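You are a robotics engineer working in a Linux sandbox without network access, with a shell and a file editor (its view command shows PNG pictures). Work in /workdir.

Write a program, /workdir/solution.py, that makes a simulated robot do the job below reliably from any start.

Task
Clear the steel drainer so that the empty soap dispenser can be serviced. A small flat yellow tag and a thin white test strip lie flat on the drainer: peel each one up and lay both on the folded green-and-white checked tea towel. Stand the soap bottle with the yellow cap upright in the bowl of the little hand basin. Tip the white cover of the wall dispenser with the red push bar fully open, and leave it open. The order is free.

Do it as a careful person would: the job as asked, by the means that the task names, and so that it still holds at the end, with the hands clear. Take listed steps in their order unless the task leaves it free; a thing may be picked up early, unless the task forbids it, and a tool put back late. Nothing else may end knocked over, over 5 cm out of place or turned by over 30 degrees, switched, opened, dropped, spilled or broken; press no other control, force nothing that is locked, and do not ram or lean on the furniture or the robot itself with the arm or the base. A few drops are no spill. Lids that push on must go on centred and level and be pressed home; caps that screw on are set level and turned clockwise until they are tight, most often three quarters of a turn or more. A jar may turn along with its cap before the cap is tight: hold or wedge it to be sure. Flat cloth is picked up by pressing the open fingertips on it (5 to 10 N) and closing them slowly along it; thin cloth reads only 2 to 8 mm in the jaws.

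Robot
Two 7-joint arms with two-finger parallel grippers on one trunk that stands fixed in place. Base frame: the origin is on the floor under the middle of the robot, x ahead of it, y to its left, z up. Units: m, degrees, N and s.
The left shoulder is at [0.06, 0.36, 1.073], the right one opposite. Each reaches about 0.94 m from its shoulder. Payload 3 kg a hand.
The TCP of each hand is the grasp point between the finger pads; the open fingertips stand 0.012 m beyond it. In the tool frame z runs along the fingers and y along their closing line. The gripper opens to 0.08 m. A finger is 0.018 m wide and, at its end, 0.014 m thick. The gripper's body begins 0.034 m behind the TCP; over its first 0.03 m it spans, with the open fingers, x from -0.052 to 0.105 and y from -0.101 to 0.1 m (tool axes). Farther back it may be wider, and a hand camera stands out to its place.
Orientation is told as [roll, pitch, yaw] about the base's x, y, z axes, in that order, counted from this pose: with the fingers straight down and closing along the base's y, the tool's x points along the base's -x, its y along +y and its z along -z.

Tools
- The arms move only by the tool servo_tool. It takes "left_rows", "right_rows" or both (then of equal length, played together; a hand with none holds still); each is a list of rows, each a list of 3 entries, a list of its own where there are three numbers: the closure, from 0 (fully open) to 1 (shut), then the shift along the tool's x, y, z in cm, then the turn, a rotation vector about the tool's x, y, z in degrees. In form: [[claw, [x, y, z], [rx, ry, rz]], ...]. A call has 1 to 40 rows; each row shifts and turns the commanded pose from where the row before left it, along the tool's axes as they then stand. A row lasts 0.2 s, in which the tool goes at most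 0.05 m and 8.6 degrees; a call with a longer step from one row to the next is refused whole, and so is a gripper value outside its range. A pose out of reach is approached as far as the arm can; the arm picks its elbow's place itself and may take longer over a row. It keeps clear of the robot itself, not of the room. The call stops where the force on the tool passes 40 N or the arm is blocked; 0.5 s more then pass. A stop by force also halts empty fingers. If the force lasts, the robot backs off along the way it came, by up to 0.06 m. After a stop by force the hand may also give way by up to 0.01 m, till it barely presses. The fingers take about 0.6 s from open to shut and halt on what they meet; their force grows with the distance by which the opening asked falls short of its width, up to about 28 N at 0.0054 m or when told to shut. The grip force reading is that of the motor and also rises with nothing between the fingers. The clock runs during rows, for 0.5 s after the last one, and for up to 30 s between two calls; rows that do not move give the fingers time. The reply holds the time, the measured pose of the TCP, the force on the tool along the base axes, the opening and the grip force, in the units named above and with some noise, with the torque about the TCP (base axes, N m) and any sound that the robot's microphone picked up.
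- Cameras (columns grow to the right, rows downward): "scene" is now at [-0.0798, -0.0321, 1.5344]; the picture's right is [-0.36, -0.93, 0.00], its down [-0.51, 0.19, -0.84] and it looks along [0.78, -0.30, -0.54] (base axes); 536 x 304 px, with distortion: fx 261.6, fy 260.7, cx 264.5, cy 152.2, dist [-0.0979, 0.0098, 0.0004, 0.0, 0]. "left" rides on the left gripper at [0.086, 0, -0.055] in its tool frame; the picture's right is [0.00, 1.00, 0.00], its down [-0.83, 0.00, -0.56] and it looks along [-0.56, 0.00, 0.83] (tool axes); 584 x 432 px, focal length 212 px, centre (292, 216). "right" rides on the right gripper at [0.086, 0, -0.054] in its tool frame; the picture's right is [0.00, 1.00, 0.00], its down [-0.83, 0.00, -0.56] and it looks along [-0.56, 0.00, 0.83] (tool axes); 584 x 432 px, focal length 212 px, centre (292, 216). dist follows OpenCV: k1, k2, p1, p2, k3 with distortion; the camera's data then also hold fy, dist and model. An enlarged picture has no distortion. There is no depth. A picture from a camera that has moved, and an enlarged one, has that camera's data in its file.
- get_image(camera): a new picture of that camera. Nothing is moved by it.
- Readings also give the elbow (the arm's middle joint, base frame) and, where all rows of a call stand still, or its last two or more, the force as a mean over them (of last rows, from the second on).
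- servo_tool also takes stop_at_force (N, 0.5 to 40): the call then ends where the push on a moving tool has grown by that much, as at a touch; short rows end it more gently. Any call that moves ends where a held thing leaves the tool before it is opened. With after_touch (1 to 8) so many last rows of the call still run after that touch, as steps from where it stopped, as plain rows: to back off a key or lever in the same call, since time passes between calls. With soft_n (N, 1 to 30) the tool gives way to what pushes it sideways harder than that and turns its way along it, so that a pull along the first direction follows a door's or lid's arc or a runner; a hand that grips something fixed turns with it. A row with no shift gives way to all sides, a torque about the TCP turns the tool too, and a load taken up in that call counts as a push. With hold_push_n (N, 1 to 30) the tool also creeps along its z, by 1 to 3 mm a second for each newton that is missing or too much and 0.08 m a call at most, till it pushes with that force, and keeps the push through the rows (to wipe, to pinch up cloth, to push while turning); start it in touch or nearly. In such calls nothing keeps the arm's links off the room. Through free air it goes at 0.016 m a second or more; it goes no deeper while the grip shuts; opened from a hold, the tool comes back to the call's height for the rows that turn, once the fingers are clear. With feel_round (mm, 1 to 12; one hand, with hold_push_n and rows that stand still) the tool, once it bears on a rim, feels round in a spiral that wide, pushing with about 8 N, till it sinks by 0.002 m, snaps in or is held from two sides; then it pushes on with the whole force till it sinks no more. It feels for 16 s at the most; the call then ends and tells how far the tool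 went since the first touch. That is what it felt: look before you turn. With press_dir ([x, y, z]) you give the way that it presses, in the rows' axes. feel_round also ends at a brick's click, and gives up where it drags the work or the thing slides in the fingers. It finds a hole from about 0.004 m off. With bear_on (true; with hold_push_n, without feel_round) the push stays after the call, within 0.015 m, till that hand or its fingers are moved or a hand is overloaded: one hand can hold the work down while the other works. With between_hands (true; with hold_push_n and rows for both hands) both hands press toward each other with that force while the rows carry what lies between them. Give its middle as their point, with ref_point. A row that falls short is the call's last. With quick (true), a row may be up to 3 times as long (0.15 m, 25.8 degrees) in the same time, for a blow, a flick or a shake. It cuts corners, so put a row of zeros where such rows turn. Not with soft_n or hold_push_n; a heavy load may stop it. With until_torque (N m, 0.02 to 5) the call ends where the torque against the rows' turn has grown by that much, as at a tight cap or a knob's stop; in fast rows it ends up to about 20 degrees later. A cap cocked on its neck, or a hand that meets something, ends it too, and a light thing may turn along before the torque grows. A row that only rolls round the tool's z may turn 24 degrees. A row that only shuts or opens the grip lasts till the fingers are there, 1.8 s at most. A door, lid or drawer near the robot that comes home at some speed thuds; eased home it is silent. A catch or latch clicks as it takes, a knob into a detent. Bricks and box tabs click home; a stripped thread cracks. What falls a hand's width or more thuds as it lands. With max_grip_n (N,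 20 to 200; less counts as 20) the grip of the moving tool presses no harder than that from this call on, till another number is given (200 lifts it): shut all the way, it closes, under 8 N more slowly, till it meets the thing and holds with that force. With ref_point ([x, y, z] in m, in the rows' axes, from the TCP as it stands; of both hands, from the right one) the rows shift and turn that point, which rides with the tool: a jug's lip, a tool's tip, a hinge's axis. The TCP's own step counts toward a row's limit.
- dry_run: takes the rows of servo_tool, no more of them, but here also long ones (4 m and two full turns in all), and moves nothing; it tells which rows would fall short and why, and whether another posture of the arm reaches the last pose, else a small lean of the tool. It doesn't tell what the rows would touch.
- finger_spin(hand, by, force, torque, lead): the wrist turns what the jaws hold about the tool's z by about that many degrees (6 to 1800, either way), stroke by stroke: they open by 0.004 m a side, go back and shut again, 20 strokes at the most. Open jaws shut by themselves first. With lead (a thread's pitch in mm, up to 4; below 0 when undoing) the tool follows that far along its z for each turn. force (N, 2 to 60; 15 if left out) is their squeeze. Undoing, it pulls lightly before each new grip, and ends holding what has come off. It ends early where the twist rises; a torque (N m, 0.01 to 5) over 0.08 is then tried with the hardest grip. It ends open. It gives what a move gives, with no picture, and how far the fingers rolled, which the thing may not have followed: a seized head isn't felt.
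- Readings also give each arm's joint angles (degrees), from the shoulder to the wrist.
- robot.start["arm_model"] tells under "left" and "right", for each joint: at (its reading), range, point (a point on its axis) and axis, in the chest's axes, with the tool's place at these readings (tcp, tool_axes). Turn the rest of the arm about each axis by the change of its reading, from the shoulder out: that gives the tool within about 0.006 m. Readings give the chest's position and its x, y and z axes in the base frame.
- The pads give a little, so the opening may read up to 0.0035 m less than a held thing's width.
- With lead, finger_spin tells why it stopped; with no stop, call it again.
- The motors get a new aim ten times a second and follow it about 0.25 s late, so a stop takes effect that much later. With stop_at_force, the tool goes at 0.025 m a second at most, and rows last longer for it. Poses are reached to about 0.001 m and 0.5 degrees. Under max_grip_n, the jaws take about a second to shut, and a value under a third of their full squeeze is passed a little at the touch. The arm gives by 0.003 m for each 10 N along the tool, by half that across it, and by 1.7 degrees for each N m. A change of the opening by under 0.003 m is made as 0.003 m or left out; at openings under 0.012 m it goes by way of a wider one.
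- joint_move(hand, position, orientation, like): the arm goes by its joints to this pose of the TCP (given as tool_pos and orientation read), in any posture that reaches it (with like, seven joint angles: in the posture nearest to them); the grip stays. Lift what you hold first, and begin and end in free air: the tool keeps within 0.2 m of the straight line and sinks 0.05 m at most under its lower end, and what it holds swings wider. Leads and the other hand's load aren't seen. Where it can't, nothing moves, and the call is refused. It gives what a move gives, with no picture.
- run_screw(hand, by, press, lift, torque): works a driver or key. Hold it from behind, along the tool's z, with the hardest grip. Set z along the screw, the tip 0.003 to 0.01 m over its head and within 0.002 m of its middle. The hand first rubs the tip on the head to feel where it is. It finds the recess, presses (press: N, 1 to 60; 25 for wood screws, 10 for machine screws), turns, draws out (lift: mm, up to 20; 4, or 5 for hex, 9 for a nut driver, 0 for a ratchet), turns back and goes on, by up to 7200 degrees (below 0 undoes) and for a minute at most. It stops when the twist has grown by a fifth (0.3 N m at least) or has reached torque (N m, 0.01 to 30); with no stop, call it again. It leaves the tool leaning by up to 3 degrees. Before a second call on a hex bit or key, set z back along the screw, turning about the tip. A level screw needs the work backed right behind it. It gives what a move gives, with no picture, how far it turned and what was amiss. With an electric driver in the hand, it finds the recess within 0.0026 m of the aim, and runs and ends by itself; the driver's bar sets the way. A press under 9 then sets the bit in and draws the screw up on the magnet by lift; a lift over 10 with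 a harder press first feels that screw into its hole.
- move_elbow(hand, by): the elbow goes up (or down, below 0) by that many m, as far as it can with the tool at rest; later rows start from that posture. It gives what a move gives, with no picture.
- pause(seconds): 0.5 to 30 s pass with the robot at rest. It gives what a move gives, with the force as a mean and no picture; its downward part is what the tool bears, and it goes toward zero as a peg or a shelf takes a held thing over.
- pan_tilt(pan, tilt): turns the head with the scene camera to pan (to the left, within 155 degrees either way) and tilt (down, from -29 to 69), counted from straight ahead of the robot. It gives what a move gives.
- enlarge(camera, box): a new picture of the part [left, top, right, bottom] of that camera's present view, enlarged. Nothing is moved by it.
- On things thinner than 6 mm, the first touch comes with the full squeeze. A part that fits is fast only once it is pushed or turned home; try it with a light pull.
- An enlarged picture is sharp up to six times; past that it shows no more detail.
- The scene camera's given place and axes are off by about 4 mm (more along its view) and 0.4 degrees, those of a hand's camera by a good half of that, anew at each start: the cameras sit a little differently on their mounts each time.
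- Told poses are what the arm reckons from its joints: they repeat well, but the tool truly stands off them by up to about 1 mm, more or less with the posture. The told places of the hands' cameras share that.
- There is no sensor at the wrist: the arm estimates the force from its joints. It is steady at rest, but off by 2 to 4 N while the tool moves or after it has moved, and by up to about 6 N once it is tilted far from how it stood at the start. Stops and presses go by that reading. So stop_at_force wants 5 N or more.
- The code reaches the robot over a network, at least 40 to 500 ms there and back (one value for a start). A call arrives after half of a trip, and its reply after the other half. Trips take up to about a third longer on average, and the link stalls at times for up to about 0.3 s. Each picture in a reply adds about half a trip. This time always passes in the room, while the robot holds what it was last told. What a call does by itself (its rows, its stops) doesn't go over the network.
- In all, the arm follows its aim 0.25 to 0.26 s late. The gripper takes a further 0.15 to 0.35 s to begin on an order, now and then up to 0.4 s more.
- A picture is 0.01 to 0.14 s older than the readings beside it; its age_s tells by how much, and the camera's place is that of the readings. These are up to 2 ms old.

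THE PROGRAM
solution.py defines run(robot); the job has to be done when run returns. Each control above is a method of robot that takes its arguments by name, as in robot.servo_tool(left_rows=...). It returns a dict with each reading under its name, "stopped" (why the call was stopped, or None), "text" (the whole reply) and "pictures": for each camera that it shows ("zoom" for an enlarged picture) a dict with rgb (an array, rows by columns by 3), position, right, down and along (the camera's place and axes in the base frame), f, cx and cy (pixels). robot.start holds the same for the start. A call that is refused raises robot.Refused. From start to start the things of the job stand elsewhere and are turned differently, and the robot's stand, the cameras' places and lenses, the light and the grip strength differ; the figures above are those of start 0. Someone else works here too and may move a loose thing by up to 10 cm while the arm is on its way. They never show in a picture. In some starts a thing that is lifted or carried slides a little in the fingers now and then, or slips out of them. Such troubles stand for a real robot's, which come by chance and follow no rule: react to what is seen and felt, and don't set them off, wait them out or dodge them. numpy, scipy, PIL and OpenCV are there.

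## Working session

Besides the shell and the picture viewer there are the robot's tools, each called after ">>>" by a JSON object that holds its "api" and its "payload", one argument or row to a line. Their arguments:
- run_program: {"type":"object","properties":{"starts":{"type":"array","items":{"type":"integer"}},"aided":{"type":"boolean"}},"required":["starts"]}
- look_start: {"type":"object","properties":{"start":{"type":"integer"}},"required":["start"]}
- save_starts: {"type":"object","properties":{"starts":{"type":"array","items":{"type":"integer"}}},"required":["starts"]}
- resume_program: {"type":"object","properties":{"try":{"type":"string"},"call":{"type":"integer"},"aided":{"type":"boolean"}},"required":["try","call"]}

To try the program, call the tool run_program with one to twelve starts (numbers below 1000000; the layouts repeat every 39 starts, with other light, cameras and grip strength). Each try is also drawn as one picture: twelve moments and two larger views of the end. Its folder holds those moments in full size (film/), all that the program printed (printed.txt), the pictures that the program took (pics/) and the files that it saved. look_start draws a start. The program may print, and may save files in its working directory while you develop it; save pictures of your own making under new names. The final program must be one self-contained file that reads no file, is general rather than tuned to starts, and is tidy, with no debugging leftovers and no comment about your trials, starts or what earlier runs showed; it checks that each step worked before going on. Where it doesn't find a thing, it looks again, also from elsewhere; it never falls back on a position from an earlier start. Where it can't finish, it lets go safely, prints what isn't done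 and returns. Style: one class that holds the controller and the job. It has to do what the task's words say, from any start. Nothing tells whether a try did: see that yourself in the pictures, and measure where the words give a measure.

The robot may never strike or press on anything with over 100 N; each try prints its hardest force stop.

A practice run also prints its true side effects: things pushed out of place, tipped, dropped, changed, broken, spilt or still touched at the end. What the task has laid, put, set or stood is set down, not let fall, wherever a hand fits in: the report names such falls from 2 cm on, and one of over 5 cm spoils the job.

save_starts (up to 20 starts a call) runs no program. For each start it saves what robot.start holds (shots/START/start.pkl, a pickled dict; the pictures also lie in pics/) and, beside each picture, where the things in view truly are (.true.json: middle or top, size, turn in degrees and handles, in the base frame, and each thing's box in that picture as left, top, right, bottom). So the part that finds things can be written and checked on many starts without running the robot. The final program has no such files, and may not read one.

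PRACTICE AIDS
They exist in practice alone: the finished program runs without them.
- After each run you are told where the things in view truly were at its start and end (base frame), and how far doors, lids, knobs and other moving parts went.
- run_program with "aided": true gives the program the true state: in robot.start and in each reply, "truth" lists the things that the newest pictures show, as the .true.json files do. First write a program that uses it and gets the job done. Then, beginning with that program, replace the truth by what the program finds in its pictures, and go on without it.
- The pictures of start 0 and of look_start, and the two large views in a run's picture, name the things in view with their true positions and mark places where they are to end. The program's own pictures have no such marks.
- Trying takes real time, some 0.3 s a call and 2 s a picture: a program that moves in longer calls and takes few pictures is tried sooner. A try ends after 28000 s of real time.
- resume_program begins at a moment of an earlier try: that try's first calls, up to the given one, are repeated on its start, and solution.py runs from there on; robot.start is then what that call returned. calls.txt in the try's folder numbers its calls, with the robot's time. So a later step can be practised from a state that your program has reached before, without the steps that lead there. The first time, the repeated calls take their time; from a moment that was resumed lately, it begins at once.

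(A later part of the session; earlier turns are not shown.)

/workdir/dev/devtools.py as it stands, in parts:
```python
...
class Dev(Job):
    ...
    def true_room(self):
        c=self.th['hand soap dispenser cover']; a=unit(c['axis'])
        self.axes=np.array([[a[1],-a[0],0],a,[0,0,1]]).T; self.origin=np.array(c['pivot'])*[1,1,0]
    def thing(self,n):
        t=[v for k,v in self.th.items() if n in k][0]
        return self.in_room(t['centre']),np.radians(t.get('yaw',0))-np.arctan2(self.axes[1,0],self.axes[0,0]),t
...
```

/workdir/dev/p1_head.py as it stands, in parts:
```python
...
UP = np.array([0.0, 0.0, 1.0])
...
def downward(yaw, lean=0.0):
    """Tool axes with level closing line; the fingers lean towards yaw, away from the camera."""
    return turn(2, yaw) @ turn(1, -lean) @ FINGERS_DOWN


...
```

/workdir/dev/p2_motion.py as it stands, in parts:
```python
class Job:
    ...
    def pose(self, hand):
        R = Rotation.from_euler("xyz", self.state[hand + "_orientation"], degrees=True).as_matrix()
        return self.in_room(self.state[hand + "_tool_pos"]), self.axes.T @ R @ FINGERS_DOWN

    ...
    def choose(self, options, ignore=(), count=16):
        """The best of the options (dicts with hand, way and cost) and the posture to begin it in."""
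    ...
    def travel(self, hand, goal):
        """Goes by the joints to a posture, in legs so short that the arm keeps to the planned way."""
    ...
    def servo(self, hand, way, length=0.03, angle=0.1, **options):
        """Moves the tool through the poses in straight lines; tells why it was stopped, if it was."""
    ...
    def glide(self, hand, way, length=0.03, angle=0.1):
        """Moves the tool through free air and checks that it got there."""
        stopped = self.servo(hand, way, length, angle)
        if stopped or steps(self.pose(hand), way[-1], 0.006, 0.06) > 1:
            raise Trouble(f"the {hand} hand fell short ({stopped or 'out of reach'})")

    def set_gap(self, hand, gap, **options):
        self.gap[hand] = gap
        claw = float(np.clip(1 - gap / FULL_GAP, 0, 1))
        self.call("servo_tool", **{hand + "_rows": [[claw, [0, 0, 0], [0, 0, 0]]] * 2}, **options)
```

```bash
cd /workdir; grep -v ' joint ' runs/019_start7/printed.txt | sed 's/q \[[^]]*\]//; s/stopped in row.*/STOP/' | cut -c1-160
```

```text
===== test stick 0.0 expected touch 0.924
  t14.1 servo r [-0.5709  0.3429  1.024 ]  F [-0.2  0.   0.4] g 0.0301 0.1 clr 0.144
  t16.5 servo r [-0.571   0.3434  0.936 ]  F [-1.  -1.  -0.1] g 0.0301 0.1 clr 0.056
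  t19.2 servo r [-0.5709  0.3431  0.9246]  F [-1.3 -0.8  1.5] g 0.0301 0.0 clr 0.044 STOP
  t21.0 servo r [-0.5708  0.343   0.9246]  F [-1.1 -0.9  1.2] g 0.0088 35.0 clr 0.044
     TRUE test stick [-0.571  0.343  0.914] yaw 179 tilt 0 now None [0.912, 0.916]
  t22.9 servo r [-0.5712  0.3431  0.9537]  F [ 0.2 -0.7 -0.4] g 0.0088 34.9 clr 0.073
     TRUE test stick [-0.572  0.343  0.943] yaw 179 tilt 1 now None [0.941, 0.945]
  t25.1 servo r [-0.5709  0.3431  0.9542]  F [-0.8 -1.1  0.7] g 0.0088 35.2 clr 0.074
     TRUE test stick [-0.571  0.343  0.944] yaw 179 tilt 0 now None [0.942, 0.946]
  t30.1 servo r [-0.5712  0.3435  0.9245]  F [ 1.  -0.2  0.5] g 0.0088 34.4 clr 0.044 STOP
  t31.5 servo r [-0.5712  0.3436  0.9245]  F [ 1.1 -0.8  0.4] g 0.0218 0.0 clr 0.044
  t33.3 servo r [-0.571   0.343   1.0238]  F [-1.4  0.   0.2] g 0.0218 0.0 clr 0.144
     TRUE test stick [-0.572  0.343  0.914] yaw 179 tilt 0 now None [0.912, 0.916]
===== test stick -20.0 expected touch 0.926354492739362
  t37.0 servo r [-0.5724  0.3427  1.0264]  F [-0.2 -1.1  1.2] g 0.0299 0.0 clr 0.139
  t39.4 servo r [-0.5714  0.3431  0.939 ]  F [-0.8 -0.7  1.2] g 0.0299 0.1 clr 0.056
  t42.1 servo r [-0.5718  0.3435  0.9266]  F [-2.5 -1.1  1.4] g 0.0299 0.0 clr 0.043 STOP
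  t43.7 servo r [-0.5718  0.3435  0.9266]  F [-2.  -0.8  0.8] g 0.0088 34.8 clr 0.043
     TRUE test stick [-0.572  0.343  0.914] yaw 179 tilt 0 now None [0.912, 0.916]
  t45.6 servo r [-0.572   0.3424  0.9563]  F [-0.4 -0.5 -0.1] g 0.0088 34.8 clr 0.073
     TRUE test stick [-0.572  0.342  0.944] yaw 179 tilt 0 now None [0.942, 0.946]
  t47.8 servo r [-0.5713  0.3433  0.9563]  F [ 0.5 -0.3  1. ] g 0.0088 34.8 clr 0.073
     TRUE test stick [-0.571  0.343  0.944] yaw 179 tilt 0 now None [0.941, 0.946]
  t52.5 servo r [-0.5717  0.3432  0.9267]  F [-1.4 -0.2  1.2] g 0.0088 34.4 clr 0.043 STOP
  t54.2 servo r [-0.5717  0.3432  0.9268]  F [-1.4 -0.2  1. ] g 0.0218 0.1 clr 0.043
  t56.2 servo r [-0.5727  0.3429  1.0259]  F [-0.6  0.1  0.4] g 0.0218 0.0 clr 0.139
     TRUE test stick [-0.571  0.343  0.914] yaw 179 tilt 0 now None [0.912, 0.916]
===== test stick -35.0 expected touch 0.9269920124586274
  t67.0 servo r [-0.5708  0.343   1.0272]  F [-0.5  0.2  1. ] g 0.0299 0.1 clr 0.137
  t69.4 servo r [-0.5714  0.3432  0.939 ]  F [ 0.6 -0.7  1.1] g 0.0299 0.0 clr 0.048
  t71.9 servo r [-0.5711  0.3427  0.9271]  F [ 0.5 -0.6  2.2] g 0.0299 0.1 clr 0.037 STOP
  t73.8 servo r [-0.5711  0.3428  0.9271]  F [ 0.5 -0.4  1.8] g 0.0088 34.9 clr 0.037
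     TRUE test stick [-0.571  0.343  0.914] yaw 179 tilt 0 now None [0.912, 0.916]
  t75.7 servo r [-0.5709  0.3428  0.957 ]  F [-0.1 -0.4  0.4] g 0.0088 34.5 clr 0.067
     TRUE test stick [-0.571  0.343  0.944] yaw 179 tilt 1 now None [0.941, 0.947]
  t77.9 servo r [-0.5706  0.3429  0.9571]  F [-0.6  0.6  0.9] g 0.0088 35.2 clr 0.067
     TRUE test stick [-0.571  0.343  0.944] yaw 179 tilt 1 now None [0.941, 0.947]
  t82.8 servo r [-0.5702  0.3433  0.9271]  F [ 0.2 -0.7  1.8] g 0.0088 35.1 clr 0.037 STOP
  t84.5 servo r [-0.5702  0.3434  0.9271]  F [-0.2 -0.6  1.2] g 0.0218 0.0 clr 0.037
  t86.3 servo r [-0.5719  0.3422  1.0271]  F [-0.6 -1.2 -0.1] g 0.0218 0.0 clr 0.137
     TRUE test stick [-0.571  0.343  0.914] yaw 179 tilt 0 now None [0.912, 0.916]
===== test stick 14.999999999999998 expected touch 0.9259204813213915
  t98.2 servo r [-0.5711  0.3429  1.0262]  F [0.2 0.2 0.3] g 0.0299 0.0 clr 0.124
  t100.5 servo r [-0.5714  0.3434  0.9368]  F [-1.2 -0.3  0.6] g 0.0299 0.1 clr 0.034
  t103.1 servo r [-0.5713  0.343   0.9263]  F [-0.6 -0.2  1. ] g 0.0299 0.1 clr 0.024 STOP
  t105.0 servo r [-0.5713  0.343   0.9263]  F [-0.8  0.3  2. ] g 0.0088 35.1 clr 0.024
     TRUE test stick [-0.571  0.343  0.914] yaw 179 tilt 0 now None [0.912, 0.916]
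  t107.0 servo r [-0.571   0.3429  0.956 ]  F [-1.3 -0.5  0.4] g 0.0088 35.0 clr 0.054
     TRUE test stick [-0.571  0.343  0.944] yaw 179 tilt 0 now None [0.942, 0.946]
  t109.2 servo r [-0.5705  0.3428  0.9558]  F [-0.6 -0.8 -0.3] g 0.0088 34.9 clr 0.054
     TRUE test stick [-0.57   0.343  0.944] yaw 179 tilt 0 now None [0.941, 0.946]
  t114.0 servo r [-0.5706  0.3427  0.9262]  F [-0.4 -0.8  1.2] g 0.0088 34.8 clr 0.024 STOP
  t115.6 servo r [-0.5706  0.3428  0.9262]  F [-0.2 -1.   1.1] g 0.0218 0.1 clr 0.024
  t117.4 servo r [-0.5713  0.3434  1.0258]  F [-0.3 -0.5 -0.2] g 0.0218 0.1 clr 0.123
     TRUE test stick [-0.57   0.343  0.914] yaw 179 tilt 0 now None [0.912, 0.916]
===== code tag 0.0 expected touch 0.924
  t124.2 servo r [-0.3331  0.2858  1.0235]  F [-1.7 -0.6  1.1] g 0.0598 0.0 clr 0.109
  t126.6 servo r [-0.3334  0.2868  0.9359]  F [-0.9  0.1  1. ] g 0.0598 0.1 clr 0.056
  t129.1 servo r [-0.3325  0.2854  0.9244]  F [-1.2 -1.2  0.8] g 0.0598 0.1 clr 0.044 STOP
  t131.5 servo r [-0.3325  0.2855  0.9245]  F [-1.3 -1.3  0.2] g 0.0389 34.5 clr 0.044
     TRUE code tag [-0.332  0.285  0.913] yaw 51 tilt 0 now None [0.912, 0.914]
  t133.4 servo r [-0.3329  0.2859  0.9536]  F [0.1 0.  0.2] g 0.0389 35.0 clr 0.074
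     TRUE code tag [-0.333  0.286  0.942] yaw 51 tilt 0 now None [0.941, 0.943]
  t135.5 servo r [-0.3329  0.2863  0.9537]  F [-0.3 -1.4  0.2] g 0.0389 34.4 clr 0.073
     TRUE code tag [-0.333  0.286  0.942] yaw 51 tilt 1 now None [0.941, 0.944]
  t140.4 servo r [-0.3329  0.2861  0.9245]  F [-2.2  0.4  1. ] g 0.0389 35.1 clr 0.044 STOP
  t142.0 servo r [-0.3329  0.2861  0.9246]  F [-0.7  0.1  0.5] g 0.0518 0.0 clr 0.045
  t143.9 servo r [-0.3328  0.2861  1.0238]  F [-0.5 -0.2  2. ] g 0.0518 0.1 clr 0.113
     TRUE code tag [-0.333  0.286  0.913] yaw 51 tilt 0 now None [0.912, 0.914]
===== code tag -20.0 expected touch 0.926354492739362
  t147.7 servo r [-0.3328  0.2864  1.0263]  F [-0.5 -0.8  0.4] g 0.0598 0.0 clr 0.083
  t150.2 servo r [-0.3338  0.2857  0.9388]  F [-1.4  0.1  0.7] g 0.0598 0.1 clr 0.055
  t152.8 servo r [-0.3337  0.285   0.9265]  F [-1.1 -0.6  0.8] g 0.0598 0.1 clr 0.044 STOP
  t155.1 servo r [-0.3332  0.285   0.9267]  F [-0.5 -0.9  0.5] g 0.0389 34.9 clr 0.043
     TRUE code tag [-0.332  0.286  0.913] yaw 51 tilt 0 now None [0.912, 0.914]
  t157.0 servo r [-0.333   0.2859  0.9566]  F [-0.6 -0.4  0.2] g 0.0389 35.4 clr 0.072
     TRUE code tag [-0.332  0.287  0.943] yaw 51 tilt 0 now None [0.942, 0.944]
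  t159.1 servo r [-0.333   0.2867  0.9561]  F [-0.5 -0.9  0. ] g 0.0389 34.6 clr 0.071
     TRUE code tag [-0.332  0.288  0.943] yaw 50 tilt 0 now None [0.941, 0.944]
  t163.9 servo r [-0.3332  0.287   0.927 ]  F [-1.  -1.2  1.8] g 0.0389 34.9 clr 0.043 STOP
  t165.6 servo r [-0.3332  0.2869  0.927 ]  F [-0.9 -1.4  1.4] g 0.0518 0.0 clr 0.043
  t167.4 servo r [-0.3326  0.2852  1.0258]  F [-0.5 -0.5  0.1] g 0.0518 0.0 clr 0.088
     TRUE code tag [-0.332  0.288  0.913] yaw 51 tilt 0 now None [0.912, 0.914]
===== code tag -35.0 expected touch 0.9269920124586274
  t170.9 servo r [-0.3319  0.2884  1.0271]  F [-0.1  0.6  0.7] g 0.0598 0.0 clr 0.093
  t173.2 servo r [-0.3319  0.2884  0.9393]  F [-1.4 -1.1  2.2] g 0.0598 0.0 clr 0.046
  t175.9 servo r [-0.3324  0.288   0.9273]  F [0.1 0.4 1.9] g 0.0598 0.1 clr 0.036 STOP
  t178.4 servo r [-0.3323  0.288   0.9273]  F [-0.7  0.   0.9] g 0.0387 35.2 clr 0.037
     TRUE code tag [-0.332  0.288  0.913] yaw 51 tilt 0 now None [0.912, 0.914]
  t180.3 servo r [-0.332   0.2874  0.9569]  F [-1.  -0.2  0. ] g 0.0387 34.9 clr 0.062
     TRUE code tag [-0.332  0.288  0.943] yaw 51 tilt 1 now None [0.941, 0.944]
  t182.4 servo r [-0.3319  0.2882  0.9567]  F [-0.5  0.4  0.1] g 0.0387 35.2 clr 0.061
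     TRUE code tag [-0.331  0.288  0.942] yaw 50 tilt 0 now None [0.941, 0.944]
  t187.3 servo r [-0.3319  0.2888  0.9272]  F [-0.8  0.7  0.4] g 0.0387 34.7 clr 0.037 STOP
  t189.0 servo r [-0.3319  0.2888  0.9272]  F [-0.8  0.8  0.3] g 0.0517 0.1 clr 0.037
  t190.8 servo r [-0.3313  0.2875  1.027 ]  F [-1.4 -0.2 -0.2] g 0.0517 0.0 clr 0.098
     TRUE code tag [-0.331  0.289  0.913] yaw 51 tilt 0 now None [0.912, 0.914]
===== code tag 14.999999999999998 expected touch 0.9259204813213915
  t197.5 servo r [-0.3311  0.2886  1.0254]  F [-0.5 -0.1  0.6] g 0.0598 0.0 clr 0.123
  t199.8 servo r [-0.3304  0.2892  0.9382]  F [-0.7  0.   0.2] g 0.0598 0.1 clr 0.035
  t202.7 servo r [-0.3308  0.2886  0.9265]  F [-1.6 -0.1  0.8] g 0.0598 0.2 clr 0.025 STOP
  t204.3 servo r [-0.3307  0.2885  0.9265]  F [-1.5 -0.2  0.1] g 0.0387 35.0 clr 0.025
     TRUE code tag [-0.331  0.288  0.913] yaw 51 tilt 0 now None [0.912, 0.914]
  t206.4 servo r [-0.331   0.2885  0.9553]  F [-0.1 -1.2  1. ] g 0.0387 35.9 clr 0.053
     TRUE code tag [-0.331  0.289  0.942] yaw 51 tilt 0 now None [0.941, 0.944]
  t208.6 servo r [-0.3315  0.2897  0.9569]  F [1.5 0.3 0.4] g 0.0387 34.8 clr 0.055
     TRUE code tag [-0.331  0.289  0.943] yaw 51 tilt 0 now None [0.942, 0.944]
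  t213.4 servo r [-0.3307  0.2896  0.9265]  F [ 0.  -0.2  1.3] g 0.0387 34.6 clr 0.024 STOP
  t215.0 servo r [-0.3318  0.2894  0.9262]  F [ 0.4 -0.7  0.8] g 0.0517 0.0 clr 0.024
  t216.9 servo r [-0.33    0.2887  1.0262]  F [-1.2 -0.1  0.1] g 0.0517 0.1 clr 0.124
     TRUE code tag [-0.332  0.289  0.913] yaw 51 tilt 0 now None [0.912, 0.914]
```

```bash
cd /workdir; cat dev/p1_head.py dev/p2_motion.py dev/devtools.py > solution.py; cat >> solution.py <<'EOF'

def run(robot):
    j=Dev(robot); j.true_room()
    j.rest['left']=np.radians([-20,-30,0,110,0,90,-20]); j.travel('left',j.rest['left'])
    h='right'; j.set_gap(h,0)
    tw=j.thing('towel')[0]
    for yaw,pts in ((90,[(x,0.26) for x in (-0.652,-0.657,-0.662,-0.667,-0.672,-0.68)]),(0,[(-0.5,y) for y in (0.2,0.195,0.19,0.185,0.18,0.17)]),(0,[tw[:2],(-0.3,0.3),(-0.1,0.3)])):
        R=downward(np.radians(yaw),np.radians(10 if len(pts)==3 else 0))
        P=[np.array([x,y,0.924]) for x,y in pts]
        b=j.choose([dict(hand=h,way=[(P[0]+0.08*UP,R)]+[(p+0.02*UP,R) for p in P],cost=0)],ignore=['sink unit'])
        if b is None: print('no plan'); continue
        j.travel(h,b['q'])
        for p in P:
            j.glide(h,[(j.pose(h)[0]*[1,1,0]+0.952*UP,R),(p+0.028*UP,R)],0.02)
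            j.servo(h,[(p-0.006*UP,R)],0.003,stop_at_force=5)
            print('PROBE',p[:2],j.pose(h)[0])
        j.glide(h,[(p+0.08*UP,R)])
EOF
```

```text
(no output)
```

>>> {"api": "run_program", "payload": {
  "starts": [7],
  "aided": true
}}

```text
start 7: the program ran to its end; ended at 69 s after 35 calls; force stops 0; side effects: none; picture: runs/020_start7/film.png
truly, at the start (base frame, m): plastic code tag middle [0.604, 0.078, 0.913], turned 51.0 degrees; folded tea towel middle [0.748, 0.235, 0.92], turned -62.0 degrees; sanitiser test stick middle [0.366, 0.135, 0.914], turned 179.0 degrees; hand soap refill middle [0.516, 0.27, 0.984], turned 149.0 degrees; hand basin top [0.768, -0.287, 0.78], turned -90.0 degrees; hand soap dispenser cover middle [0.879, -0.208, 1.306], turned to 0.0 degrees (shut 0.0, open 85.0)
truly, at the end (base frame, m): plastic code tag middle [0.604, 0.078, 0.913], turned 51.0 degrees; folded tea towel middle [0.748, 0.235, 0.92], turned -62.0 degrees; sanitiser test stick middle [0.366, 0.135, 0.914], turned 179.0 degrees; hand soap refill middle [0.516, 0.27, 0.984], turned 149.0 degrees; hand basin top [0.768, -0.287, 0.78], turned -90.0 degrees; hand soap dispenser cover middle [0.879, -0.208, 1.306], turned to 0.0 degrees (shut 0.0, open 85.0)
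truly, parts that move: hand soap dispenser cover turns from 0 (shut) to 85 (open) degrees: 0 at the start, 0 to 0 on the way, 0 at the end
.5 clr 0.112
  t38.9 joint r [-0.6209  0.2498  1.0075] q [39, -8, 18, 138, 4, 50, -6] F [ 0.5 -0.9  0.1] g 0.0 27.4 clr 0.117 dq 1
  t40.5 joint r [-0.5599  0.2309  1.0069] q [34, -4, 16, 134, 3, 50, 18] F [ 0.2 -0.8  0.2] g 0.0 27.0 clr 0.114 dq 6
  t42.1 joint r [-0.4995  0.1998  1.0035] q [30, -1, 13, 130, 0, 51, 43] F [-0.4 -0.9  0.5] g 0.0 27.4 clr 0.112 dq 11
  t43.8 servo r [-0.4997  0.1999  0.9524] q [30, 4, 14, 132, -1, 44, 44] F [-0.8 -0.7  1.7] g 0.0 27.5 clr 0.061
  t47.0 servo r [-0.5002  0.2005  0.9245] q [30, 7, 13, 134, -3, 39, 45] F [-0.3 -0.6  1.3] g 0.0 27.3 clr 0.033 stopped in row 12 (right hand): the force on the tool change..
PROBE [-0.5  0.2] [-0.5002  0.2005  0.9245]
  t48.5 servo r [-0.4999  0.1947  0.9515] q [29, 4, 13, 133, -1, 43, 44] F [-0.1 -0.2  0.2] g 0.0 26.6 clr 0.059
  t51.6 servo r [-0.4995  0.195   0.9245] q [29, 7, 13, 134, -2, 39, 44] F [-0.9 -0.3  2.1] g 0.0 27.1 clr 0.032 stopped in row 12 (right hand): the force on the tool change..
PROBE [-0.5    0.195] [-0.4995  0.195   0.9245]
  t53.0 servo r [-0.5006  0.1895  0.9517] q [29, 3, 13, 134, -2, 43, 43] F [-0.1  0.1 -0.5] g 0.0 26.3 clr 0.060
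  t55.7 servo r [-0.5002  0.1902  0.9324] q [29, 5, 13, 135, -2, 40, 44] F [ 0.5 -0.4  2.2] g 0.0 27.3 clr 0.040 stopped in row 9 (right hand): the force on the tool changed..
PROBE [-0.5   0.19] [-0.5002  0.1902  0.9324]
  t56.9 servo r [-0.5002  0.1847  0.9519] q [28, 3, 13, 135, -1, 43, 42] F [-0.5  0.   0.8] g 0.0 27.3 clr 0.060
  t59.6 servo r [-0.5     0.1849  0.9324] q [28, 5, 13, 135, -2, 40, 43] F [-0.6 -0.4  1.3] g 0.0 27.8 clr 0.040 stopped in row 9 (right hand): the force on the tool changed..
PROBE [-0.5    0.185] [-0.5     0.1849  0.9324]
  t60.9 servo r [-0.5008  0.1798  0.9515] q [28, 2, 13, 136, -1, 42, 42] F [-0.8 -0.3  1. ] g 0.0 27.6 clr 0.060
  t63.6 servo r [-0.4995  0.1801  0.9325] q [28, 4, 13, 136, -2, 39, 42] F [-0.4 -0.7  1. ] g 0.0 27.6 clr 0.040 stopped in row 9 (right hand): the force on the tool changed..
PROBE [-0.5   0.18] [-0.4995  0.1801  0.9325]
  t64.8 servo r [-0.5002  0.1699  0.9516] q [28, 1, 13, 136, 0, 43, 40] F [ 0.5 -0.6  0.4] g 0.0 26.8 clr 0.060
  t67.5 servo r [-0.5     0.17    0.9325] q [28, 4, 13, 137, -1, 40, 41] F [-0.5  0.   1.3] g 0.0 27.1 clr 0.040 stopped in row 9 (right hand): the force on the tool changed..
PROBE [-0.5   0.17] [-0.5     0.17    0.9325]
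  t69.0 servo r [-0.5004  0.1696  1.0039] q [27, -4, 13, 134, 1, 50, 39] F [-0.3 -0.9  0.4] g 0.0 27.6 clr 0.112
no plan
```

```bash
cd /workdir; grep -E 'PROBE|no plan|Trouble' runs/020_start7/printed.txt
```

```text
PROBE [-0.652  0.26 ] [-0.6525  0.2595  0.9243]
PROBE [-0.657  0.26 ] [-0.6564  0.2605  0.9242]
PROBE [-0.662  0.26 ] [-0.6621  0.2594  0.9323]
PROBE [-0.667  0.26 ] [-0.6671  0.2602  0.9325]
PROBE [-0.672  0.26 ] [-0.6716  0.2605  0.9323]
PROBE [-0.68  0.26] [-0.6801  0.2592  0.9324]
PROBE [-0.5  0.2] [-0.5002  0.2005  0.9245]
PROBE [-0.5    0.195] [-0.4995  0.195   0.9245]
PROBE [-0.5   0.19] [-0.5002  0.1902  0.9324]
PROBE [-0.5    0.185] [-0.5     0.1849  0.9324]
PROBE [-0.5   0.18] [-0.4995  0.1801  0.9325]
PROBE [-0.5   0.17] [-0.5     0.17    0.9325]
no plan
```

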